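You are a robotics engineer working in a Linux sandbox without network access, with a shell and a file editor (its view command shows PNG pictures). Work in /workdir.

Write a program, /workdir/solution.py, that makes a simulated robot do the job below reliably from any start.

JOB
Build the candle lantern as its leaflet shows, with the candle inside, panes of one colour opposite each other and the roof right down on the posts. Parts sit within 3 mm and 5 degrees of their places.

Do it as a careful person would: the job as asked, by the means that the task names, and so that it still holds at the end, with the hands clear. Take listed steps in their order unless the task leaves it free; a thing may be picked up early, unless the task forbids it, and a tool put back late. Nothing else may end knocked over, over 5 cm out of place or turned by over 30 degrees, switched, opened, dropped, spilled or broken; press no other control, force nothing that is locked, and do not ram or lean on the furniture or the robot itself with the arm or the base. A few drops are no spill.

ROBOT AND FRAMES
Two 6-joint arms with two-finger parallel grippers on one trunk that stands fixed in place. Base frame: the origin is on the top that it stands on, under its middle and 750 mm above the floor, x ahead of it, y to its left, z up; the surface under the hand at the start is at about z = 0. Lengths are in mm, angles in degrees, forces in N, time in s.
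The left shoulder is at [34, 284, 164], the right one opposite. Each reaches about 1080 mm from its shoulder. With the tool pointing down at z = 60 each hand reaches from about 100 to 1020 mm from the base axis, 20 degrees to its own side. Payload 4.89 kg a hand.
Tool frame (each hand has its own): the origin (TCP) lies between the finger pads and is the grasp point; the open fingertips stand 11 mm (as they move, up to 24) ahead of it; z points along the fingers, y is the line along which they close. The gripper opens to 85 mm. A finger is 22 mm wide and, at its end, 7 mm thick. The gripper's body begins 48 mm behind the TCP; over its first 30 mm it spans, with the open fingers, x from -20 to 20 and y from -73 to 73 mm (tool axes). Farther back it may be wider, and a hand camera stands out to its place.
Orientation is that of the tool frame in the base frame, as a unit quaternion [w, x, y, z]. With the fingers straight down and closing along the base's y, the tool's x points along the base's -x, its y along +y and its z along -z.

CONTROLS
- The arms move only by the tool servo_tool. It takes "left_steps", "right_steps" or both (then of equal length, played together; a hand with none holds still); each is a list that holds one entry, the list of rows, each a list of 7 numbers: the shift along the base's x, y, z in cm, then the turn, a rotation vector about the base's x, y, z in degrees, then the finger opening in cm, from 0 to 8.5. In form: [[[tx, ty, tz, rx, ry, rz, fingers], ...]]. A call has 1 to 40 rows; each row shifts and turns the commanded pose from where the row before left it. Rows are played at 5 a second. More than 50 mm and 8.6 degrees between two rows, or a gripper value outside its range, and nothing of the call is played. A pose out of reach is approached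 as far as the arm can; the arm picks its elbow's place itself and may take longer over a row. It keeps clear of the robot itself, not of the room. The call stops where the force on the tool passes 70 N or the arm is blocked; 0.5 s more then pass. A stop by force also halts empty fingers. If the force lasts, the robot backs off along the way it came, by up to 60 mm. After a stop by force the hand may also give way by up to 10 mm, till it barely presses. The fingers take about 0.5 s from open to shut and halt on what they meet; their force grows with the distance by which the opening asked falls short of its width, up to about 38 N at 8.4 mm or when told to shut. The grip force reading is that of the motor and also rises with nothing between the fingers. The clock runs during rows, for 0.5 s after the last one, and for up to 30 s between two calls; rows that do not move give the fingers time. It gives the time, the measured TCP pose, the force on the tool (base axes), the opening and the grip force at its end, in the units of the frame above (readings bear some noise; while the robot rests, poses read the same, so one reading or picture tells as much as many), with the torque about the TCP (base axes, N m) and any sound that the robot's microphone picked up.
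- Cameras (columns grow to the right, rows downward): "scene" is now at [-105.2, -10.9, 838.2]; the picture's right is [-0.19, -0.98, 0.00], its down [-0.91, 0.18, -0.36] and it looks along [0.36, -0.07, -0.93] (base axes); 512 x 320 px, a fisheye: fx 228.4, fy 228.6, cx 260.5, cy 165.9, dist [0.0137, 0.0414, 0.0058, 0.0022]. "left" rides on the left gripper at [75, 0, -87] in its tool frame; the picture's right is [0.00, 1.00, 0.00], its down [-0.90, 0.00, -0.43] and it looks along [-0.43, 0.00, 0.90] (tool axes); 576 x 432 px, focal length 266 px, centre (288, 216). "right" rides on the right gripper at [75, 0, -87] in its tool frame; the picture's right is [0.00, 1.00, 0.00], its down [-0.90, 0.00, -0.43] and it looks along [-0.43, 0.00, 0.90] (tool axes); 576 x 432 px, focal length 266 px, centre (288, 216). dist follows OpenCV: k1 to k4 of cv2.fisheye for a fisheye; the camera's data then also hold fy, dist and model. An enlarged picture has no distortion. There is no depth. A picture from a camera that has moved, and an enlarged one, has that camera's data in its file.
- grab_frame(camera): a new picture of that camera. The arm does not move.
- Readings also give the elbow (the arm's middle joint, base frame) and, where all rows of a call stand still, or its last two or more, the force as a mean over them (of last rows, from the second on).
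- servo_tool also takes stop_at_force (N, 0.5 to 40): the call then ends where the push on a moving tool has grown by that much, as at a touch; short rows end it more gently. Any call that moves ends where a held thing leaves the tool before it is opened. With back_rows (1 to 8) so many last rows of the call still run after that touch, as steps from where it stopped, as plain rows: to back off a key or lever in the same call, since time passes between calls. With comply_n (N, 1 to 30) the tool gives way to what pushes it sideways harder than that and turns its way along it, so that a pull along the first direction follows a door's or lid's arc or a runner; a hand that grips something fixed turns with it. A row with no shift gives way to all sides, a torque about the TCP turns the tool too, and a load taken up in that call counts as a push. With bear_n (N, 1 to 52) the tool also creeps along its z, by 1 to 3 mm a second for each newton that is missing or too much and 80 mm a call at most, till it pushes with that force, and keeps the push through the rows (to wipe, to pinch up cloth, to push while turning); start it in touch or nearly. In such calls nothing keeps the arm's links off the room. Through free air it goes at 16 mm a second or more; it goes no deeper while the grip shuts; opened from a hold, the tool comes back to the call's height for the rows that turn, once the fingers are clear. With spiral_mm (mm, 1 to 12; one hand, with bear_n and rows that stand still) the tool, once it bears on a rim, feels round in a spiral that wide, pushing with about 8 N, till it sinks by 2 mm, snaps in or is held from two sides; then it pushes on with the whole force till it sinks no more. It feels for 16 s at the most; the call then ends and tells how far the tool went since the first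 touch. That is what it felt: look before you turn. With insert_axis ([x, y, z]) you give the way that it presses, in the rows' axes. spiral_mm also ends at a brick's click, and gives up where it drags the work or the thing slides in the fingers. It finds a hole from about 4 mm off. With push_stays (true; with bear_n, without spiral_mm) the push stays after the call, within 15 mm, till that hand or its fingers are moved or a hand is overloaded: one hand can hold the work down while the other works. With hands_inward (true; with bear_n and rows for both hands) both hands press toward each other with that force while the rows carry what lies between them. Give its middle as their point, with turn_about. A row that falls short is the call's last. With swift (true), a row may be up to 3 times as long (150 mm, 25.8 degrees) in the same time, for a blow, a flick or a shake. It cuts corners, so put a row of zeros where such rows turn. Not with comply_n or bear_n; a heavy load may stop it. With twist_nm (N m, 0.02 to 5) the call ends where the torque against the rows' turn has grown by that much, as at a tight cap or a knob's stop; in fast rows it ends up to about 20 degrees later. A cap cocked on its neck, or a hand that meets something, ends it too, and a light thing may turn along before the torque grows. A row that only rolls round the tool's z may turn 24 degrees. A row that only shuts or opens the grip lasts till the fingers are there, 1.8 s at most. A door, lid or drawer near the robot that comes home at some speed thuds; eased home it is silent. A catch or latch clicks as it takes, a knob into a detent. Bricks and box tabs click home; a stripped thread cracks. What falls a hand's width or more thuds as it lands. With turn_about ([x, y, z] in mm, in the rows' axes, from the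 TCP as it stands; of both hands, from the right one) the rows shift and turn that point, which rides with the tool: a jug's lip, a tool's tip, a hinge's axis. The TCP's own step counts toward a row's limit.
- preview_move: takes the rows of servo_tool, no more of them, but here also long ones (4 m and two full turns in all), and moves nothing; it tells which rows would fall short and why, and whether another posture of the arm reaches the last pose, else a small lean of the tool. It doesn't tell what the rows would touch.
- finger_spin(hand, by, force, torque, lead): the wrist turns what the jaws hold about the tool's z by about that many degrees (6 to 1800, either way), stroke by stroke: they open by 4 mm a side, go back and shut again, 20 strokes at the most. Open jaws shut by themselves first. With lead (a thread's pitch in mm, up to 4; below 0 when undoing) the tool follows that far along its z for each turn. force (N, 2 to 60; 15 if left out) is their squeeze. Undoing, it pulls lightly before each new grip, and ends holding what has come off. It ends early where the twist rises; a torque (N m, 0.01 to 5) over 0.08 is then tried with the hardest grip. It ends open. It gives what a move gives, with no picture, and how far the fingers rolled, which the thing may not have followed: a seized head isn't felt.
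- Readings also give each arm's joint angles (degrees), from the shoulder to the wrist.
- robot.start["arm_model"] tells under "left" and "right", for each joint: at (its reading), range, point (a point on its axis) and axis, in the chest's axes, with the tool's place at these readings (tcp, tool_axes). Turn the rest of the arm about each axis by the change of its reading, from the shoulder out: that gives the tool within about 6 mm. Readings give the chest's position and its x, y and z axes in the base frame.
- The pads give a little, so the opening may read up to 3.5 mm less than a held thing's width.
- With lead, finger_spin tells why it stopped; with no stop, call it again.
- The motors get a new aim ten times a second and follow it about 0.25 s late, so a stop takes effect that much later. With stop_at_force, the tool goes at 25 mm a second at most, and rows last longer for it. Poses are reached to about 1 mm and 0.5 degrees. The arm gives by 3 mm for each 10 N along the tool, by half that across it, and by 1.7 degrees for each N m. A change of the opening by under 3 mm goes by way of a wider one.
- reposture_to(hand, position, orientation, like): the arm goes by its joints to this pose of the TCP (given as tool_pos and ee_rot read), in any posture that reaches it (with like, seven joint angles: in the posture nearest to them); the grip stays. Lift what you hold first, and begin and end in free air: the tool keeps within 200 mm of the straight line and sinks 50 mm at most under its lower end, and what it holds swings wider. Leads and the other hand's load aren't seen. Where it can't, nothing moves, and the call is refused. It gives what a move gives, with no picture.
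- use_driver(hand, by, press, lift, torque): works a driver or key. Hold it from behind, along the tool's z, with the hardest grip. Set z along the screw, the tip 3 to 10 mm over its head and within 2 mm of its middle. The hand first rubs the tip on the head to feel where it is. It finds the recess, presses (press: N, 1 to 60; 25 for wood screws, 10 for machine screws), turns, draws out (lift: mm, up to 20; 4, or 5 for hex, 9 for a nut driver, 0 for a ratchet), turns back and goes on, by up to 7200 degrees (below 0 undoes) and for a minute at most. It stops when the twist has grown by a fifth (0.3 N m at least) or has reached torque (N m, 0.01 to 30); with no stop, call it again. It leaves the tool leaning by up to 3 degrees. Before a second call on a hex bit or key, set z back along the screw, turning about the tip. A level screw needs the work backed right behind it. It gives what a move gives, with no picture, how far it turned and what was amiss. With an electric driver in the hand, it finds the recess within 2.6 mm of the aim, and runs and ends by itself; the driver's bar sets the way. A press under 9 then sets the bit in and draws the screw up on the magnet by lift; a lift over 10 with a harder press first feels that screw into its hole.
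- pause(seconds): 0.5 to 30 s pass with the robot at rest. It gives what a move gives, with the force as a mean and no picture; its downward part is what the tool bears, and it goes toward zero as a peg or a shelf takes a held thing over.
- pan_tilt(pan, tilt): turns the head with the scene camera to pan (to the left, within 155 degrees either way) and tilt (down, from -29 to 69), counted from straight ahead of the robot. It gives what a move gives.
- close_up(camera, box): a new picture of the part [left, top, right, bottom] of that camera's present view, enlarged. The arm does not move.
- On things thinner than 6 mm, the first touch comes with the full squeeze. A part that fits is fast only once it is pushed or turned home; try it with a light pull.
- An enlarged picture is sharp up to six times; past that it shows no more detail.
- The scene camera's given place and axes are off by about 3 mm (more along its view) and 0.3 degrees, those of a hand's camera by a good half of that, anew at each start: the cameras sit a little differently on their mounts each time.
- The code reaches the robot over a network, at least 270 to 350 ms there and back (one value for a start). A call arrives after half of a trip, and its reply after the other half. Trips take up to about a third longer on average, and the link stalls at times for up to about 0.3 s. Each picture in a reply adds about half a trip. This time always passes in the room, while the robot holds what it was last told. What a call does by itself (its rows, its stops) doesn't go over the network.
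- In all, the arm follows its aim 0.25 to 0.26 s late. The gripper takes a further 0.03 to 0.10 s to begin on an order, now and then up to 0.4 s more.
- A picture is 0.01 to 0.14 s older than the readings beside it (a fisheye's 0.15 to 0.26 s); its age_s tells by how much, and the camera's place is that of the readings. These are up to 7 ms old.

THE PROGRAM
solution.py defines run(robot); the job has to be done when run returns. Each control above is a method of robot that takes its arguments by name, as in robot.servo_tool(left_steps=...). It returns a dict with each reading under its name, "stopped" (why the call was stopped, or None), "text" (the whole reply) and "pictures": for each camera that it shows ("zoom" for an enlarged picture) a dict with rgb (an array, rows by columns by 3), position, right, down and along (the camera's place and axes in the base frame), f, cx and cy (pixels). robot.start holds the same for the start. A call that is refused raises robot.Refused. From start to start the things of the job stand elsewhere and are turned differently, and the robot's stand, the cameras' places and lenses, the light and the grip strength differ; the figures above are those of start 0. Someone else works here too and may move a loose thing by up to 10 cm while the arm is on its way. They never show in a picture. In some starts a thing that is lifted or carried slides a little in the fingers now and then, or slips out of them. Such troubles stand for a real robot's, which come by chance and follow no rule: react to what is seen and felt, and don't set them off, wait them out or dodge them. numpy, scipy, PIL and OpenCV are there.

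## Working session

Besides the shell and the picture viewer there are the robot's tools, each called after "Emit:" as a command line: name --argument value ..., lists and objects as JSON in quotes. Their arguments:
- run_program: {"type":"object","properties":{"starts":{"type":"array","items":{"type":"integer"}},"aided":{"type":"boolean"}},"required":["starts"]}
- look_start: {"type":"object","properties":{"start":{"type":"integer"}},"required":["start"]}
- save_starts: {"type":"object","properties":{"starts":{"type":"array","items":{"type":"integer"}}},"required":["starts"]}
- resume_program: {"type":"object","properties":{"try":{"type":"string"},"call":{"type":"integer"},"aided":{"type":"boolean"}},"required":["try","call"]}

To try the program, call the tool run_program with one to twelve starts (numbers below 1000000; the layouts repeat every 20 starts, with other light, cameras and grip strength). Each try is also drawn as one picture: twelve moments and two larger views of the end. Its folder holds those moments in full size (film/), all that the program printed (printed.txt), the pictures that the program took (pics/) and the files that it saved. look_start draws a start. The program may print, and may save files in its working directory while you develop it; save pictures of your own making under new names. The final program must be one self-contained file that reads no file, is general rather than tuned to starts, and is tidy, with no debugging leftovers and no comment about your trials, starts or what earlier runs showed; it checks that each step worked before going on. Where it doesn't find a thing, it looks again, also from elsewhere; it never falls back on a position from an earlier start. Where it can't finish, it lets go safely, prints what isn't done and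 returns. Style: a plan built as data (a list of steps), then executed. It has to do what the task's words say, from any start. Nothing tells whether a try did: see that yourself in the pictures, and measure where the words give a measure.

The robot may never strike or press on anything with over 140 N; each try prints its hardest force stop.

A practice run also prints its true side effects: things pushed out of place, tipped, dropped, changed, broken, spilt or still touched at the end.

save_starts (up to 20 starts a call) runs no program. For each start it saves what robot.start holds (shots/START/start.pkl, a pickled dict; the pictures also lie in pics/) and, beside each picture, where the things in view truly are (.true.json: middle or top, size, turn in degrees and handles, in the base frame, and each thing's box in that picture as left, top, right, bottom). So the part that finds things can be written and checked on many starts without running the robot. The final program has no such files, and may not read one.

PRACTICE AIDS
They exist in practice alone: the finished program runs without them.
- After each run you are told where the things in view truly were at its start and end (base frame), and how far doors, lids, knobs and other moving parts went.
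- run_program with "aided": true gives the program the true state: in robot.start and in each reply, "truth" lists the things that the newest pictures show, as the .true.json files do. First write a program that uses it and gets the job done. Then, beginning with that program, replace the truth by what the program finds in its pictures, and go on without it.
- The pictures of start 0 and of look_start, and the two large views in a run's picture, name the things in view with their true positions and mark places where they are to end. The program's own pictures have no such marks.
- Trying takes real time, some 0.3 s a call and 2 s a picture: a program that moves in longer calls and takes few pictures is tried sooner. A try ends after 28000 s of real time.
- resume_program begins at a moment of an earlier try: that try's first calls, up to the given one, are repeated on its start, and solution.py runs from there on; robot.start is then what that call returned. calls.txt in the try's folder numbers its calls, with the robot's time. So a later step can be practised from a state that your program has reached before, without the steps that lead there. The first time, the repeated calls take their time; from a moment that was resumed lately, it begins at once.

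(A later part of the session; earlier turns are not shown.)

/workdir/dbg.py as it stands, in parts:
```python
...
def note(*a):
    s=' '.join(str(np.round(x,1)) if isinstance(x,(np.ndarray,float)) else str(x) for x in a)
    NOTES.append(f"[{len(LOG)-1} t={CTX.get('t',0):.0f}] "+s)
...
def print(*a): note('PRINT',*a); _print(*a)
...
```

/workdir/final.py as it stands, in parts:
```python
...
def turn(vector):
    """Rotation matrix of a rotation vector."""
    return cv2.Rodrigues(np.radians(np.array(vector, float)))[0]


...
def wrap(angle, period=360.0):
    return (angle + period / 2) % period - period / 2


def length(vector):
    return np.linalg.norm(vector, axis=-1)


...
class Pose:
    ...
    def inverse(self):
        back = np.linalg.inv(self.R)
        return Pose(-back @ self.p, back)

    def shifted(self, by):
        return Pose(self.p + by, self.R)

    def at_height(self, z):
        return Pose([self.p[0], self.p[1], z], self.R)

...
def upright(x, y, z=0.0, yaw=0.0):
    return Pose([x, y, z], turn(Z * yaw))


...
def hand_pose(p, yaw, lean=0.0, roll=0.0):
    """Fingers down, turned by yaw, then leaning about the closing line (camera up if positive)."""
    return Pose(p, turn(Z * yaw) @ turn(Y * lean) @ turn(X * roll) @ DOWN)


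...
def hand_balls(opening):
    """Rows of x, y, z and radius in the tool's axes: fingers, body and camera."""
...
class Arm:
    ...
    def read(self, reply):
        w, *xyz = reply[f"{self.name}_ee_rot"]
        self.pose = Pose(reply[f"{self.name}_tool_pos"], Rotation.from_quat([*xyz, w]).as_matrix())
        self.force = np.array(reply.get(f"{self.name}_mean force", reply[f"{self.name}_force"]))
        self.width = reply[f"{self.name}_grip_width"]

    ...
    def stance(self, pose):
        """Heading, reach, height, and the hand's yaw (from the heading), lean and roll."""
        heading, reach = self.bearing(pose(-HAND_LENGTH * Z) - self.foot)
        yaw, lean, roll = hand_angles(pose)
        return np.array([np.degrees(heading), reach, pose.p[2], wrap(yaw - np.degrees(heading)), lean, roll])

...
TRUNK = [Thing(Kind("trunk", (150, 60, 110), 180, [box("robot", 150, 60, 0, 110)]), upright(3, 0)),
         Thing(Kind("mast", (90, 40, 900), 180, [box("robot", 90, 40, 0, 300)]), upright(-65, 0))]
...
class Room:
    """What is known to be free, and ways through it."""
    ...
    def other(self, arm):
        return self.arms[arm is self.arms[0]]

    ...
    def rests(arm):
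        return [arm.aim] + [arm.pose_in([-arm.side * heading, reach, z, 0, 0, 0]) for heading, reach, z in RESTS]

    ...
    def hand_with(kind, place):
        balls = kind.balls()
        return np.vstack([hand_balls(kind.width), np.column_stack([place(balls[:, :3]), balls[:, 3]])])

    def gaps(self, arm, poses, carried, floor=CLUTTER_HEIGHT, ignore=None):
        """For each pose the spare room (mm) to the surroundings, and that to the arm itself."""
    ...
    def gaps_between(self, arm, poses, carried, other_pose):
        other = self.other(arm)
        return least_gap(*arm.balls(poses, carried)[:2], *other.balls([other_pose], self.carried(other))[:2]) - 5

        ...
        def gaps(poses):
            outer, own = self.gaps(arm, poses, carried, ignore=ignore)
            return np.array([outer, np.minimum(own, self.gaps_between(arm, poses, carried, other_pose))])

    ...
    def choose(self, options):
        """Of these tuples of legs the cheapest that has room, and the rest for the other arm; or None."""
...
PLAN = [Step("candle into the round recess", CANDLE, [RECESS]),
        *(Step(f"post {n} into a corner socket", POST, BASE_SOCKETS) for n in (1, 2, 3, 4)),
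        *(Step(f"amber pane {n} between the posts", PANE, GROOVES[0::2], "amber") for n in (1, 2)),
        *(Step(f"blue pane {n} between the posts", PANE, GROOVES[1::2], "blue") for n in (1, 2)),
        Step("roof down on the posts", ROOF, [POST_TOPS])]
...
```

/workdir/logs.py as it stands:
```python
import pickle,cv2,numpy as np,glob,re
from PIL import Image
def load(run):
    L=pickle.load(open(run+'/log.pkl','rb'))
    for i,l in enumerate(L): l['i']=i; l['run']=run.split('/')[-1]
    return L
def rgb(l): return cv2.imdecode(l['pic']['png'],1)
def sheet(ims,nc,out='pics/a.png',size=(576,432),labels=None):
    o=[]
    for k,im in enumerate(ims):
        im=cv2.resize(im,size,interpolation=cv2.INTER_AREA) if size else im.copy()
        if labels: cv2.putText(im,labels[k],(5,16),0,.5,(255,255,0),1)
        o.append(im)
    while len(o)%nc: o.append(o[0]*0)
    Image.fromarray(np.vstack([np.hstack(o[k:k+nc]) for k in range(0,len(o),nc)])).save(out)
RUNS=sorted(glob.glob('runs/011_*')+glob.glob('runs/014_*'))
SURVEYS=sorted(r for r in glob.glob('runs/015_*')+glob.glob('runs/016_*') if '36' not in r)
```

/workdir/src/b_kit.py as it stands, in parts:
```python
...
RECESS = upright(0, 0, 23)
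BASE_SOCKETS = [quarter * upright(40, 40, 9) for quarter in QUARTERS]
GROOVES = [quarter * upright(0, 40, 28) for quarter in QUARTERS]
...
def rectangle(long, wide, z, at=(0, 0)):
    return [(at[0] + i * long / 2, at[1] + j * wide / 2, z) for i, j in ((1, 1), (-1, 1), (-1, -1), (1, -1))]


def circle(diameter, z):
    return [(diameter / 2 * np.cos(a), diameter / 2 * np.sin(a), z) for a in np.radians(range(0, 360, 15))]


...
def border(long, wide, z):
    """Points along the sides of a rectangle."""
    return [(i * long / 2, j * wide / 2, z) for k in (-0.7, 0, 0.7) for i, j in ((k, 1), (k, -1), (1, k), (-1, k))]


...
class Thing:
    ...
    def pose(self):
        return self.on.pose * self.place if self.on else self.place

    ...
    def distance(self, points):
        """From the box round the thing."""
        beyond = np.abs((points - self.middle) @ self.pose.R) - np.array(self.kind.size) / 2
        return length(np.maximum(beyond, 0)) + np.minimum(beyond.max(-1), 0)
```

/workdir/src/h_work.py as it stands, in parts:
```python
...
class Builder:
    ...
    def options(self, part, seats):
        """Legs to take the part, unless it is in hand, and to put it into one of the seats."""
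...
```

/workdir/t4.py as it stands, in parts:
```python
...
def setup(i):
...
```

View /workdir/pics/a.png

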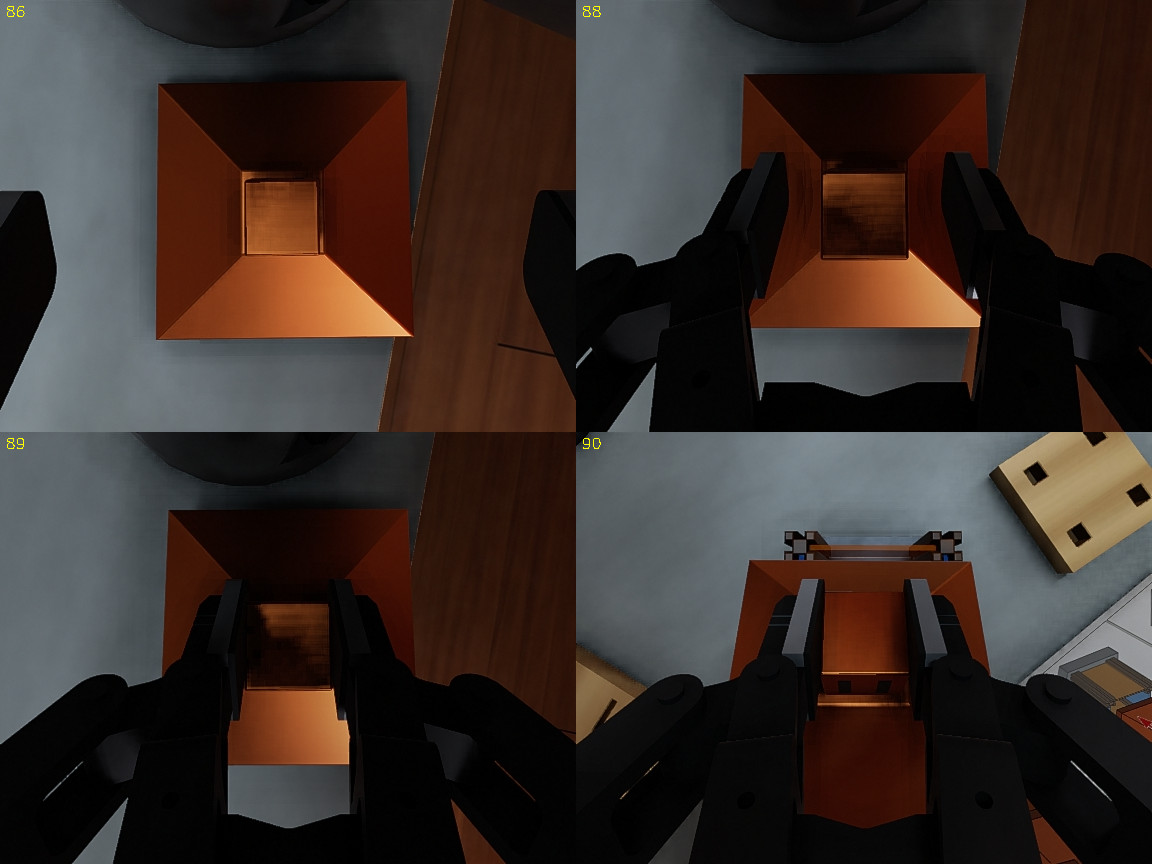

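```bash
cd /workdir; cat > /tmp/v.py <<'EOF'
exec(open('dev.py').read())
for r in sorted(glob.glob('runs/01[5-9]_*')+glob.glob('runs/02*')):
    try: L=load(r)
    except Exception: continue
    last={}
    for l in L:
        for t in l['truth']:
            n=t['name']
            if n in('lantern candle','lantern roof','lantern base','post block','pane block') and t['centre'][2]<34:
                c=np.array(t['centre'][:2])
                if n in last and 12<length(c-last[n][0])<130: print(l['run'],l['i'],l['tag'],l.get('step','')[:12],n,last[n][0],c,round(length(c-last[n][0])),'turn',wrap(t['yaw']-last[n][1]))
                last[n]=(c,t['yaw'])
EOF
python3 /tmp/v.py; cat layouts.txt | cut -c1-200; sed -n 1,40p runs/024_start136/calls.txt | tr '\n' ';' | cut -c1-1200
```

```text
018_start102 12 take candle into  lantern candle [ 200. -170.] [ 254. -125.] 70 turn -1.0
019_start105 66 take roof down on lantern roof [102. 112.] [162. 140.] 66 turn 4.0
019_start113 66 take roof down on lantern roof [139.  91.] [189. 138.] 69 turn -3.0
023_start101 52 take amber pane 1 pane block [ 258. -355.] [ 293. -342.] 37 turn -1.0
023_start118 12 take candle into  lantern candle [ 349. -121.] [421. -92.] 78 turn 1.0
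023_start123 12 take candle into  lantern candle [  51. -165.] [ 135. -137.] 89 turn -6.0
024_start121 12 take candle into  lantern candle [  22. -205.] [  30. -278.] 73 turn -2.0
024_start136 82 take roof down on lantern roof [  93. -236.] [   9. -282.] 96 turn 2.0
--- 0 [525.8, 195.5, 343.5] [566.5, -417.9, 296.8] [-11.2, 68.8] [-105.2  -10.9  838.2] [0.1, -0.2, 163.7]
   lantern base [313, -35, 14] [116, 116, 28] 158.0 
   lantern post [357, 99, 69] [18, 18, 119] -91.0 
   lantern post [358, 159, 69] [18, 18, 119] -91.0 
   lantern post [298, 159, 69] [18, 18, 119] -91.0 
   lantern post [297, 99, 69] [18, 18, 119] -91.0 
   lantern pane [225, -298, 56] [70, 3, 96] -82.0 
   lantern pane [320, -286, 56] [70, 3, 96] -82.0 
   lantern pane [272, -292, 56] [70, 3, 96] -82.0 
   lantern candle [188, -136, 28] [40, 40, 55] -6.0 
   lantern roof [154, 138, 32] [107, 107, 64] 171.0 
   wick rod [369, 366, 71] [15, 15, 126] 90.0 
   lantern leaflet [595, -35, 133] [420, 193, 265] -89.0 
   wick rod [313, 368, 71] [15, 15, 126] 90.0 
   wick rod [367, 422, 71] [15, 15, 126] 90.0 
   post block [328, 129, 14] [104, 104, 28] -91.0 
   rod block [340, 395, 20] [100, 100, 40] -90.0 
--- 1 [474.3, 16.1, 285.5] [518.7, -474.7, 277.0] [11.9, 68.8] [-105.3   11.5  838.2] [0.0, -0.1, 164.1]
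   lantern base [224, -156, 14] [116, 116, 28] 69.0 
   lantern post [409, 89, 69] [18, 18, 119] -99.0 
   lantern post [418, 148, 69] [18, 18, 119] -99.0 
   lantern post [359, 157, 69] [18, 18, 119] -99.0 
   lantern post [349, 98, 69] [18, 18, 119] -99.0 
   lantern pane [325, -327, 56] [70, 3, 96] -67.0 
   lantern pane [280, -345, 56] [70, 3, 96] -67.0 
   lantern candle [22, -205, 28] [40, 40, 55] -174.0 
   lantern roof [244, 40, 32] [107, 107, 64] -174.0 
   lantern leaflet [509, -206, 133] [420, 193, 265] -81.0 
   post block [384, 123, 14] [104, 104, 28] -99.0 
   pane block [258, -354, 13] [92, 192, 26] -67.0 
--- 2 [558.0, 57.1, 259.1] [522.8, -375.6, 319.6] [13.6, 68.5] [-105.4   13.2  838.4] [-0.1, -0.0, 164.1]
   lantern base [387, -57, 14] [116, 116, 28] 111.0 
   lantern post [402, 104, 69] [18, 18, 119] -80.0 
   lantern post [392, 163, 69] [18, 18, 119] -80.0 
   lantern post [333, 153, 69] [18, 18, 119] -80.0 
   lantern post [343, 94, 69] [18, 18, 119] -80.0 
   lantern pane [310, -305, 56] [70, 3, 96] -116.0 
   lantern pane [354, -326, 56] [70, 3, 96] -116.0 
   lantern pane [440, -367, 56] [70, 3, 96] -116.0 
   lantern pane [397, -346, 56] [70, 3, 96] -116.0 
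   lantern candle [200, -170, 28] [40, 40, 55] 65.0 
   lantern roof [174, 33, 32] [107, 107, 64] 38.0 
   lantern leaflet [610, -52, 133] [420, 193, 265] -88.0 
   post block [367, 129, 14] [104, 104, 28] -80.0 
   wick rod [419, 316, 71] [15, 15, 126] 90.0 
   pane block [375, -336, 13] [92, 192, 26] -116.0 
   rod block [390, 345, 20] [100, 100, 40] -90.0 
--- 3 [485.0, 282.0, 303.4] [534.3, -171.8, 248.6] [-11.9, 58.3] [-92.9 -14.1 849.6] [0.1, 0.1, 164.2]
   lantern base [170, 19, 14] [116, 116, 28] 77.0 
   lantern post [348, 179, 69] [18, 18, 119] -85.0 
   lantern post [343, 239, 69] [18, 18, 119] -85.0 
   lantern post [283, 234, 69] [18, 18, 119] -85.0 
   lantern post [288, 174, 69] [18, 18, 119] -85.0 
   lantern pane [171, -254, 56] [70, 3, 96] -69.0 
   lantern pane [216, -236, 56] [70, 3, 96] -69.0 
   lantern pane [305, -202, 56] [70, 3, 96] -69.0 
   lantern pane [261, -219, 56] [70, 3, 96] -69.0 
   lantern candle [51, -165, 28] [40, 40, 55] 172.0 
   lantern roof [174, 211, 32] [107, 107, 64] 80.0 
   lantern leaflet [463, -86, 133] [420, 193, 265] -91.0 
   wick rod [269, 416, 71] [15, 15, 126] 90.0 
   post block [315, 206, 14] [104, 104, 28] -85.0 
   wick rod [267, 472, 71] [15, 15, 126] 90.0 
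   wick rod [213, 418, 71] [15, 15, 126] 90.0 
--- 4 [557.0, 67.4, 350.1] [595.9, -369.3, 283.6] [7.3, 58.4] [-92.1   8.6 849.5] [0.1, 0.1, 163.8]
   lantern base [367, -112, 14] [116, 116, 28] -26.0 
   lantern post [444, 103, 69] [18, 18, 119] -66.0 
   lantern post [420, 158, 69] [18, 18, 119] -66.0 
   lantern post [365, 133, 69] [18, 18, 119] -66.0 
   lantern post [390, 78, 69] [18, 18, 119] -66.0 
   lantern pane [331, -300, 56] [70, 3, 96] -96.0 
   lantern pane [379, -305, 56] [70, 3, 96] -96.0 
   lantern pane [475, -315, 56] [70, 3, 96] -96.0 
   lantern pane [427, -310, 56] [70, 3, 96] -96.0 
   lantern candle [240, -192, 28] [40, 40, 55] -146.0 
   lantern roof [231, 112, 32] [107, 107, 64] -84.0 
   lantern leaflet [643, -101, 133] [420, 193, 265] -88.0 
   pane block [403, -307, 13] [92, 192, 26] -96.0 
   post block [405, 118, 14] [104, 104, 28] -66.0 
   wick rod [419, 316, 71] [15, 15, 126] 90.0 
   wick rod [417, 372, 71] [15, 15, 126] 90.0 
--- 5 [528.6, 188.2, 292.4] [513.0, -227.4, 331.0] [26.3, 62.7] [-103.1   28.1  844.5] [0.1, -0.0, 163.8]
   lantern base [402, -76, 14] [116, 116, 28] -9.0 
   lantern post [401, 164, 69] [18, 18, 119] -127.0 
   lantern post [437, 212, 69] [18, 18, 119] -127.0 
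   lantern post [388, 248, 69] [18, 18, 119] -127.0 
   lantern post [353, 200, 69] [18, 18, 119] -127.0 
   lantern pane [273, -253, 56] [70, 3, 96] -78.0 
   lantern pane [320, -243, 56] [70, 3, 96] -78.0 
   lantern pane [414, -223, 56] [70, 3, 96] -78.0 
   lantern pane [367, -233, 56] [70, 3, 96] -78.0 
   lantern candle [166, -104, 28] [40, 40, 55] -80.0 
   lantern roof [102, 112, 32] [107, 107, 64] -1.0 
   lantern leaflet [587, -10, 133] [420, 193, 265] -91.0 
   post block [395, 206, 14] [104, 104, 28] -127.0 
   pane block [343, -238, 13] [92, 192, 26] -78.0 
   rod block [340, 445, 20] [100, 100, 40] -90.0 
--- 6 [598.1, 242.4, 339.1] [514.8, -222.7, 294.7] [18.6, 68.1] [-106.1   18.1  838.9] [-0.1, -0.0, 164.1]
   lantern base [311, 25, 14] [116, 116, 28] -13.0 
   lantern post [410, 225, 69] [18, 18, 119] -59.0 
   lantern post [379, 277, 69] [18, 18, 119] -59.0 
   lantern post [328, 245, 69] [18, 18, 119] -59.0 
   lantern post [359, 194, 69] [18, 18, 119] -59.0 
   lantern pane [334, -231, 56] [70, 3, 96] -96.0 
   lantern pane [382, -236, 56] [70, 3, 96] -96.0 
   lantern pane [477, -246, 56] [70, 3, 96] -96.0 
   lantern pane [429, -241, 56] [70, 3, 96] -96.0 
   lantern candle [251, -95, 28] [40, 40, 55] 119.0 
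   lantern roof [148, 70, 32] [107, 107, 64] 106.0 
   pane block [405, -238, 13] [92, 192, 26] -96.0 
   lantern leaflet [625, -25, 133] [420, 193, 265] -89.0 
   post block [369, 235, 14] [104, 104, 28] -59.0 
   rod block [390, 445, 20] [100, 100, 40] -90.0 
--- 7 [532.1, 177.4, 251.1] [503.7, -247.2, 319.0] [-5.1, 68.8] [-104.3   -5.   838.2] [-0.1, -0.1, 164.1]
   lantern base [284, -32, 14] [116, 116, 28] 49.0 
   lantern post [413, 101, 69] [18, 18, 119] -112.0 
   lantern post [436, 156, 69] [18, 18, 119] -112.0 
   lantern post [380, 179, 69] [18, 18, 119] -112.0 
   lantern post [358, 123, 69] [18, 18, 119] -112.0 
   lantern pane [288, -209, 56] [70, 3, 96] -125.0 
   lantern pane [328, -237, 56] [70, 3, 96] -125.0 
   lantern pane [407, -292, 56] [70, 3, 96] -125.0 
   lantern pane [367, -264, 56] [70, 3, 96] -125.0 
   lantern candle [160, -69, 28] [40, 40, 55] -28.0 
   lantern roof [143, 151, 32] [107, 107, 64] -58.0 
   post block [397, 140, 14] [104, 104, 28] -112.0 
   lantern leaflet [585, -56, 133] [420, 193, 265] -92.0 
   pane block [348, -251, 13] [92, 192, 26] -125.0 
   wick rod [311, 472, 71] [15, 15, 126] 90.0 
   rod block [340, 445, 20] [100, 100, 40] -90.0 
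--- 8 [579.5, 138.5, 331.4] [540.0, -297.8, 354.1] [-18.1, 68.8] [-106.9  -17.5  838.2] [0.1, 0.1, 164.0]
   lantern base [289, -70, 14] [116, 116, 28] 4.0 
   lantern post [415, 142, 69] [18, 18, 119] -97.0 
   lantern post [422, 201, 69] [18, 18, 119] -97.0 
   lantern post [363, 208, 69] [18, 18, 119] -97.0 
   lantern post [356, 149, 69] [18, 18, 119] -97.0 
   lantern pane [201, -330, 56] [70, 3, 96] -63.0 
   lantern pane [244, -309, 56] [70, 3, 96] -63.0 
   lantern pane [329, -265, 56] [70, 3, 96] -63.0 
   lantern pane [286, -287, 56] [70, 3, 96] -63.0 
   lantern candle [143, -149, 28] [40, 40, 55] 76.0 
   lantern roof [182, 98, 32] [107, 107, 64] -7.0 
   lantern leaflet [542, -173, 133] [420, 193, 265] -76.0 
   post block [389, 175, 14] [104, 104, 28] -97.0 
   wick rod [313, 368, 71] [15, 15, 126] 90.0 
   pane block [265, -298, 13] [92, 192, 26] -63.0 
--- 9 [474.7, 299.1, 307.7] [571.8, -178.1, 312.5] [21.3, 54.7] [-92.5  26.4 853.9] [-0.1, 0.0, 164.1]
   lantern base [412, -20, 14] [116, 116, 28] 141.0 
   lantern post [433, 210, 69] [18, 18, 119] -84.0 
   lantern post [427, 270, 69] [18, 18, 119] -84.0 
   lantern post [368, 264, 69] [18, 18, 119] -84.0 
   lantern post [374, 204, 69] [18, 18, 119] -84.0 
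   lantern pane [298, -194, 56] [70, 3, 96] -109.0 
   lantern pane [343, -210, 56] [70, 3, 96] -109.0 
   lantern pane [434, -242, 56] [70, 3, 96] -109.0 
   lantern pane [388, -226, 56] [70, 3, 96] -109.0 
   lantern candle [195, -4, 28] [40, 40, 55] 58.0 
   lantern roof [210, 226, 32] [107, 107, 64] -60.0 
   wick rod [419, 416, 71] [15, 15, 126] 90.0 
   wick rod [363, 418, 71] [15, 15, 126] 90.0 
   wick rod [417, 472, 71] [15, 15, 126] 90.0 
   wick rod [361, 472, 71] [15, 15, 126] 90.0 
   lantern leaflet [623, 13, 133] [420, 193, 265] -85.0 
--- 10 [521.7, 206.3, 285.1] [469.9, -306.7, 272.2] [-29.5, 65.8] [-108.   -29.5  841.1] [0.2, 0.1, 163.9]
   lantern base [264, -40, 14] [116, 116, 28] -60.0 
   lantern post [286, 106, 69] [18, 18, 119] -88.0 
   lantern post [283, 166, 69] [18, 18, 119] -88.0 
   lantern post [223, 164, 69] [18, 18, 119] -88.0 
   lantern post [226, 104, 69] [18, 18, 119] -88.0 
   lantern pane [174, -242, 56] [70, 3, 96] -97.0 
   lantern pane [221, -248, 56] [70, 3, 96] -97.0 
   lantern pane [317, -259, 56] [70, 3, 96] -97.0 
   lantern pane [269, -253, 56] [70, 3, 96] -97.0 
   lantern candle [80, -68, 28] [40, 40, 55] 102.0 
   lantern roof [55, 129, 32] [107, 107, 64] 166.0 
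   lantern leaflet [473, -30, 133] [420, 193, 265] -93.0 
   pane block [245, -250, 13] [92, 192, 26] -97.0 
   wick rod [269, 416, 71] [15, 15, 126] 90.0 
   post block [254, 135, 14] [104, 104, 28] -88.0 
   wick rod [267, 472, 71] [15, 15, 126] 90.0 
--- 11 [549.8, 112.1, 290.3] [445.7, -340.6, 304.0] [19.4, 68.8] [-107.3   18.5  838.1] [0.0, -0.0, 164.0]
   lantern base [219, -89, 14] [116, 116, 28] -140.0 
   lantern post [355, 76, 69] [18, 18, 119] -93.0 
   lantern post [358, 136, 69] [18, 18, 119] -93.0 
   lantern post [298, 140, 69] [18, 18, 119] -93.0 
   lantern post [295, 80, 69] [18, 18, 119] -93.0 
   lantern pane [226, -261, 56] [70, 3, 96] -89.0 
   lantern pane [274, -260, 56] [70, 3, 96] -89.0 
   lantern pane [370, -258, 56] [70, 3, 96] -89.0 
   lantern pane [322, -259, 56] [70, 3, 96] -89.0 
   lantern candle [119, -227, 28] [40, 40, 55] -38.0 
   lantern roof [170, 167, 32] [107, 107, 64] -106.0 
   lantern leaflet [516, -86, 133] [420, 193, 265] -88.0 
   pane block [298, -260, 13] [92, 192, 26] -89.0 
   post block [327, 108, 14] [104, 104, 28] -93.0 
--- 12 [527.1, 192.0, 274.5] [599.1, -270.4, 281.0] [-24.3, 57.0] [-96.2 -28.9 851.1] [-0.1, -0.2, 164.2]
   lantern base [369, -26, 14] [116, 116, 28] -123.0 
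   lantern post [403, 194, 69] [18, 18, 119] -87.0 
   lantern post [399, 253, 69] [18, 18, 119] -87.0 
   lantern post [340, 250, 69] [18, 18, 119] -87.0 
   lantern post [343, 190, 69] [18, 18, 119] -87.0 
   lantern pane [256, -265, 56] [70, 3, 96] -86.0 
   lantern pane [303, -261, 56] [70, 3, 96] -86.0 
   lantern pane [399, -254, 56] [70, 3, 96] -86.0 
   lantern pane [351, -258, 56] [70, 3, 96] -86.0 
   lantern candle [122, -96, 28] [40, 40, 55] -124.0 
   lantern roof [87, 136, 32] [107, 107, 64] 121.0 
   lantern leaflet [597, -59, 133] [420, 193, 265] -92.0 
   post block [371, 222, 14] [104, 104, 28] -87.0 
   wick rod [369, 416, 71] [15, 15, 126] 90.0 
   wick rod [313, 418, 71] [15, 15, 126] 90.0 
   wick rod [367, 472, 71] [15, 15, 126] 90.0 
--- 13 [614.7, 241.7, 307.6] [513.3, -226.4, 299.5] [33.5, 68.8] [-113.3   30.8  838.2] [-0.1, -0.1, 164.1]
   lantern base [418, -29, 14] [116, 116, 28] 152.0 
   lantern post [458, 223, 69] [18, 18, 119] -68.0 
   lantern post [435, 279, 69] [18, 18, 119] -68.0 
   lantern post [379, 256, 69] [18, 18, 119] -68.0 
   lantern post [402, 200, 69] [18, 18, 119] -68.0 
   lantern pane [276, -211, 56] [70, 3, 96] -99.0 
   lantern pane [324, -219, 56] [70, 3, 96] -99.0 
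   lantern pane [418, -234, 56] [70, 3, 96] -99.0 
   lantern pane [371, -226, 56] [70, 3, 96] -99.0 
   lantern candle [259, 19, 28] [40, 40, 55] 30.0 
   lantern roof [139, 91, 32] [107, 107, 64] -149.0 
   lantern leaflet [629, -81, 133] [420, 193, 265] -86.0 
   pane block [347, -222, 13] [92, 192, 26] -99.0 
   post block [418, 240, 14] [104, 104, 28] -68.0 
   rod block [390, 445, 20] [100, 100, 40] -90.0 
--- 14 [604.4, 175.7, 247.8] [530.5, -294.3, 338.5] [28.1, 57.0] [-98.3  32.9 851.1] [0.1, 0.0, 164.1]
   lantern base [394, -44, 14] [116, 116, 28] 171.0 
   lantern post [451, 122, 69] [18, 18, 119] -93.0 
   lantern post [455, 182, 69] [18, 18, 119] -93.0 
   lantern post [395, 185, 69] [18, 18, 119] -93.0 
   lantern post [392, 126, 69] [18, 18, 119] -93.0 
   lantern pane [236, -220, 56] [70, 3, 96] -87.0 
   lantern pane [284, -217, 56] [70, 3, 96] -87.0 
   lantern pane [380, -212, 56] [70, 3, 96] -87.0 
   lantern pane [332, -215, 56] [70, 3, 96] -87.0 
   lantern candle [283, -120, 28] [40, 40, 55] 62.0 
   lantern roof [207, 38, 32] [107, 107, 64] 132.0 
   lantern leaflet [612, -38, 133] [420, 193, 265] -89.0 
   post block [423, 154, 14] [104, 104, 28] -93.0 
   pane block [308, -216, 13] [92, 192, 26] -87.0 
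   rod block [390, 445, 20] [100, 100, 40] -90.0 
--- 15 [537.3, 162.6, 254.3] [508.3, -237.8, 244.7] [-2.7, 57.1] [-90.2  -3.3 851.1] [-0.1, 0.0, 164.1]
   lantern base [373, -24, 14] [116, 116, 28] -100.0 
   lantern post [464, 116, 69] [18, 18, 119] -83.0 
   lantern post [457, 175, 69] [18, 18, 119] -83.0 
   lantern post [398, 169, 69] [18, 18, 119] -83.0 
   lantern post [405, 109, 69] [18, 18, 119] -83.0 
   lantern pane [261, -257, 56] [70, 3, 96] -88.0 
   lantern pane [309, -255, 56] [70, 3, 96] -88.0 
   lantern pane [405, -252, 56] [70, 3, 96] -88.0 
   lantern pane [357, -254, 56] [70, 3, 96] -88.0 
   lantern candle [215, -26, 28] [40, 40, 55] -67.0 
   lantern roof [189, 146, 32] [107, 107, 64] 103.0 
   post block [431, 142, 14] [104, 104, 28] -83.0 
   lantern leaflet [620, -23, 133] [420, 193, 265] -87.0 
   pane block [333, -254, 13] [92, 192, 26] -88.0 
   wick rod [419, 416, 71] [15, 15, 126] 90.0 
   rod block [390, 445, 20] [100, 100, 40] -90.0 
--- 16 [559.7, -38.6, 305.1] [310.0, -771.6, 300.2] [-36.9, 68.8] [-115.2  -33.7  838.2] [0.0, 0.2, 164.0]
   lantern base [401, -282, 14] [116, 116, 28] 144.0 
   lantern post [451, -111, 69] [18, 18, 119] -93.0 
   lantern post [454, -51, 69] [18, 18, 119] -93.0 
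   lantern post [394, -48, 69] [18, 18, 119] -93.0 
   lantern post [391, -108, 69] [18, 18, 119] -93.0 
   lantern pane [269, -553, 56] [70, 3, 96] -66.0 
   lantern pane [313, -534, 56] [70, 3, 96] -66.0 
   lantern pane [401, -495, 56] [70, 3, 96] -66.0 
   lantern pane [357, -515, 56] [70, 3, 96] -66.0 
   lantern candle [223, -273, 28] [40, 40, 55] 58.0 
   lantern roof [93, -236, 32] [107, 107, 64] 100.0 
   wick rod [419, 116, 71] [15, 15, 126] 90.0 
   lantern leaflet [619, -227, 133] [420, 193, 265] -88.0 
   wick rod [417, 172, 71] [15, 15, 126] 90.0 
   post block [423, -80, 14] [104, 104, 28] -93.0 
   rod block [390, 145, 20] [100, 100, 40] -90.0 
--- 17 [561.0, -1.4, 343.6] [429.1, -539.5, 343.3] [-8.7, 68.8] [-104.7   -8.5  838.2] [0.1, 0.1, 163.8]
   lantern base [426, -249, 14] [116, 116, 28] -86.0 
   lantern post [444, -57, 69] [18, 18, 119] -69.0 
   lantern post [423, -1, 69] [18, 18, 119] -69.0 
   lantern post [366, -22, 69] [18, 18, 119] -69.0 
   lantern post [387, -78, 69] [18, 18, 119] -69.0 
   lantern pane [283, -437, 56] [70, 3, 96] -108.0 
   lantern pane [374, -466, 56] [70, 3, 96] -108.0 
   lantern pane [329, -452, 56] [70, 3, 96] -108.0 
   lantern candle [264, -285, 28] [40, 40, 55] -141.0 
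   lantern roof [109, -153, 32] [107, 107, 64] -57.0 
   lantern leaflet [631, -220, 133] [420, 193, 265] -92.0 
   wick rod [419, 216, 71] [15, 15, 126] 90.0 
   pane block [306, -444, 13] [92, 192, 26] -108.0 
   post block [405, -39, 14] [104, 104, 28] -69.0 
   wick rod [417, 272, 71] [15, 15, 126] 90.0 
   rod block [390, 245, 20] [100, 100, 40] -90.0 
--- 18 [524.6, 199.0, 317.0] [501.9, -250.6, 339.7] [11.1, 58.0] [-92.4  13.3 850. ] [0.1, -0.1, 164.0]
   lantern base [370, 15, 14] [116, 116, 28] -39.0 
   lantern post [462, 156, 69] [18, 18, 119] -98.0 
   lantern post [470, 216, 69] [18, 18, 119] -98.0 
   lantern post [411, 224, 69] [18, 18, 119] -98.0 
   lantern post [402, 165, 69] [18, 18, 119] -98.0 
   lantern pane [260, -264, 56] [70, 3, 96] -74.0 
   lantern pane [306, -250, 56] [70, 3, 96] -74.0 
   lantern pane [398, -223, 56] [70, 3, 96] -74.0 
   lantern pane [352, -237, 56] [70, 3, 96] -74.0 
   lantern candle [349, -121, 28] [40, 40, 55] -49.0 
   lantern roof [144, 96, 32] [107, 107, 64] 20.0 
   lantern leaflet [635, 55, 133] [420, 193, 265] -91.0 
   post block [436, 190, 14] [104, 104, 28] -98.0 
   wick rod [419, 416, 71] [15, 15, 126] 90.0 
   wick rod [417, 472, 71] [15, 15, 126] 90.0 
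   pane block [329, -243, 13] [92, 192, 26] -74.0 
--- 19 [586.7, 337.4, 343.4] [634.1, -260.2, 300.8] [-20.6, 68.8] [-107.6  -19.7  838.2] [-0.1, 0.2, 164.1]
   lantern base [406, -39, 14] [116, 116, 28] -124.0 
   lantern post [421, 199, 69] [18, 18, 119] -114.0 
   lantern post [446, 254, 69] [18, 18, 119] -114.0 
   lantern post [391, 279, 69] [18, 18, 119] -114.0 
   lantern post [366, 224, 69] [18, 18, 119] -114.0 
   lantern pane [246, -250, 56] [70, 3, 96] -69.0 
   lantern pane [291, -233, 56] [70, 3, 96] -69.0 
   lantern pane [381, -199, 56] [70, 3, 96] -69.0 
   lantern pane [336, -216, 56] [70, 3, 96] -69.0 
   lantern candle [275, -37, 28] [40, 40, 55] 75.0 
   lantern roof [184, 164, 32] [107, 107, 64] 76.0 
   wick rod [419, 416, 71] [15, 15, 126] 90.0 
   wick rod [417, 472, 71] [15, 15, 126] 90.0 
   wick rod [363, 418, 71] [15, 15, 126] 90.0 
   lantern leaflet [629, 107, 133] [420, 193, 265] -89.0 
   wick rod [361, 472, 71] [15, 15, 126] 90.0 
1 1.0 s servo_tool;2 2.9 s servo_tool;3 4.7 s pan_tilt;4 8.2 s servo_tool;5 11.1 s servo_tool;6 11.5 s grab_frame;7 12.1 s grab_frame;8 12.7 s close_up;9 20.1 s servo_tool;10 22.6 s servo_tool;11 23.0 s grab_frame;12 23.5 s grab_frame;13 24.1 s close_up;14 36.2 s preview_move;15 38.7 s servo_tool;16 44.5 s servo_tool;17 44.9 s close_up;18 45.6 s preview_move;19 49.4 s servo_tool;20 49.8 s close_up;21 50.6 s preview_move;22 56.3 s servo_tool;23 56.7 s close_up;24 57.3 s preview_move;25 61.0 s servo_tool;26 61.4 s close_up;27 63.8 s preview_move;28 64.2 s preview_move;29 64.6 s preview_move;30 65.1 s preview_move;31 65.5 s preview_move;32 65.8 s preview_move;33 66.2 s preview_move;34 66.6 s preview_move;35 67.0 s preview_move;36 67.4 s preview_move;37 67.8 s preview_move;38 68.2 s preview_move;39 68.5 s preview_move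;40 68.9 s preview_move;
```

```bash
cd /workdir; cp -r src /tmp/src_024; cat > t34.py <<'EOF'
# feasibility of candle / roof after being moved
exec(open('t4.py').read().split("if __name__")[0])
def cases(i,which):
    for d in (65,98):
        for a in range(0,360,30):
            b=setup(i); room=b.room; base,block,rack,candle,roof=room.kit[:5]; t=candle if which=='c' else roof
            if which=='r':
                candle.on,candle.place=base,RECESS
                for p,s in zip(room.kit[5:9],BASE_SOCKETS): p.on,p.place=base,s
                for p,s in zip(room.kit[9:],GROOVES): p.on,p.place=base,s
            t.place=t.place.shifted(turn(Z*(a+d))@[d,0,0])
            out=t.pose(circle(40,5)) if which=='c' else t.pose(rectangle(107,107,5)+border(107,107,5))
            if out[:,0].min()<-50: continue
            if min(length((out-arm.foot)[:,:2]).min() for arm in room.arms)<88: continue
            if min(o.distance(np.vstack([out,t.pose.p+5*Z])).min() for o in room.things+TRUNK if o is not t)<10: continue
            yield b,t,PLAN[0 if which=='c' else -1]
if __name__=='__main__':
  for i in map(int,sys.argv[1:]):
    for which in 'cr':
        o=[]; n=0; t0=time.time()
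        for b,t,step in cases(i,which):
            r=b.room.choose(b.options(t,step.seats)); n+=1
            if r is None: o.append(f'NONE{np.round(t.pose.p[:2])}'); continue
            (a,c),rest=r; arm=a.arm; hold=a.note[1]
            ps=[a.poses[1].at_height(z) for z in range(90,240,20)]
            own=b.room.gaps(arm,ps,Room.hand_with(t.kind,hold.inverse()))[1].min()
            oth=b.room.gaps_between(arm,ps,Room.hand_with(t.kind,hold.inverse()),rest).min()
            if min(own,oth)<0: o.append(f'hit{np.round(t.pose.p[:2])}{min(own,oth):.0f}')
        print(i,which,n,f'{time.time()-t0:.0f}s',*o,flush=True)
EOF
(python3 t34.py 0 1 2 3 4 5 6 7 8 9 > /tmp/a0 2>&1 & python3 t34.py 10 11 12 13 14 15 16 17 18 19 > /tmp/a1 2>&1; wait); cat /tmp/a0 /tmp/a1
```

```text
0 c 19 9s
0 r 15 6s
1 c 17 38s NONE[  36. -302.]
1 r 11 3s
2 c 24 16s
2 r 13 3s
3 c 20 27s
3 r 9 7s
4 c 17 12s
4 r 18 4s
5 c 23 12s
5 r 17 7s
6 c 17 6s
6 r 9 2s
7 c 15 8s
7 r 20 9s
8 c 22 22s
8 r 15 5s
9 c 22 8s
9 r 20 11s
10 c 15 9s
10 r 9 5s
11 c 16 27s
11 r 16 7s
12 c 21 12s
12 r 15 7s
13 c 17 4s
13 r 16 4s
14 c 7 2s
14 r 15 4s
15 c 21 7s
15 r 22 7s
16 c 17 17s
16 r 15 6s hit[  40. -273.]-12
17 c 18 14s
17 r 19 6s
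18 c 11 4s
18 r 17 5s
19 c 18 9s
19 r 22 9s
```

```bash
cd /workdir; cat > t35.py <<'EOF'
exec(open('t4.py').read().split("if __name__")[0])
for xy in [(30,-278),(36,-302),(0,-290),(80,-290),(-20,-280),(110,-300)]:
    b=setup(1); room=b.room; t=room.kit[3]; t.place=upright(*xy); out=[]
    for arm in room.arms:
        oth=room.other(arm)
        for lean in (0,16,32,40,48,56,64,-16,-32,-48):
            for yaw in range(0,360,15):
                pose=hand_pose(t.pose(38*Z),yaw,lean)
                ps=[pose.at_height(185),pose.at_height(130),pose.shifted(40*Z),pose.shifted(-2*Z)]
                outer,own=np.min(room.gaps(arm,ps,hand_balls(62),2,t),1)
                if min(outer,own)<0: continue
                bt=[room.gaps_between(arm,ps,hand_balls(62),r).min() for r in room.rests(oth) if room.gaps(oth,[r],hand_balls(85))[0][0]>=0]
                if max(bt)>=0: out.append((min(own,max(bt)),arm.name[0],lean,wrap(yaw),outer,*arm.stance(pose)[[0,1,3]]))
    out.sort(reverse=True); print(xy,len(out))
    for o in out[:5]+[o for o in out if abs(o[2])<=32][:2]: print('   ',[x if isinstance(x,str) else round(x) for x in o])
EOF
python3 t35.py
```

```text
(30, -278) 32
    [37, 'r', 48, 120, 9, 87, 292, 33]
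    [37, 'r', -48, -60, 9, 87, 292, -147]
    [36, 'r', -48, -75, 9, 79, 296, -154]
    [36, 'r', 48, 105, 9, 79, 296, 26]
    [27, 'r', 48, 90, 9, 71, 294, 19]
    [23, 'l', -32, -30, 16, -91, 635, 61]
    [22, 'l', -32, -45, 12, -89, 604, 44]
(36, -302) 6
    [7, 'l', -16, -30, 16, -86, 680, 56]
    [5, 'l', -32, -30, 16, -90, 658, 60]
    [4, 'l', -16, -45, 16, -85, 665, 40]
    [4, 'l', -16, -120, 16, -78, 651, -42]
    [2, 'l', -32, -45, 12, -88, 627, 43]
    [7, 'l', -16, -30, 16, -86, 680, 56]
    [5, 'l', -32, -30, 16, -90, 658, 60]
(0, -290) 17
    [39, 'l', -16, -45, 16, -88, 658, 43]
    [37, 'l', -32, -45, 11, -92, 623, 47]
    [34, 'r', 48, 120, 4, 93, 294, 27]
    [34, 'r', -48, -60, 4, 93, 294, -153]
    [30, 'l', -32, -60, 4, -89, 597, 29]
    [39, 'l', -16, -45, 16, -88, 658, 43]
    [37, 'l', -32, -45, 11, -92, 623, 47]
(80, -290) 43
    [37, 'l', -16, -120, 16, -74, 640, -46]
    [35, 'l', -32, -120, 12, -69, 590, -51]
    [30, 'l', -16, -135, 16, -73, 653, -62]
    [30, 'l', -16, -105, 16, -75, 633, -30]
    [28, 'l', -32, -105, 6, -72, 573, -33]
    [37, 'l', -16, -120, 16, -74, 640, -46]
    [35, 'l', -32, -120, 12, -69, 590, -51]
(-20, -280) 36
    [52, 'l', -16, -45, 16, -89, 651, 44]
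    [50, 'r', 48, 120, 9, 97, 314, 23]
    [49, 'l', -16, -60, 16, -88, 638, 28]
    [42, 'r', 48, 105, 9, 89, 311, 16]
    [40, 'l', -16, -30, 16, -90, 667, 60]
    [52, 'l', -16, -45, 16, -89, 651, 44]
    [49, 'l', -16, -60, 16, -88, 638, 28]
(110, -300) 45
    [45, 'l', -16, -120, 16, -71, 654, -49]
    [43, 'l', -32, -120, 11, -67, 605, -53]
    [37, 'l', -16, -105, 16, -72, 645, -33]
    [36, 'l', -16, -135, 12, -70, 666, -65]
    [35, 'l', -32, -105, 7, -69, 587, -36]
    [45, 'l', -16, -120, 16, -71, 654, -49]
    [43, 'l', -32, -120, 11, -67, 605, -53]
```

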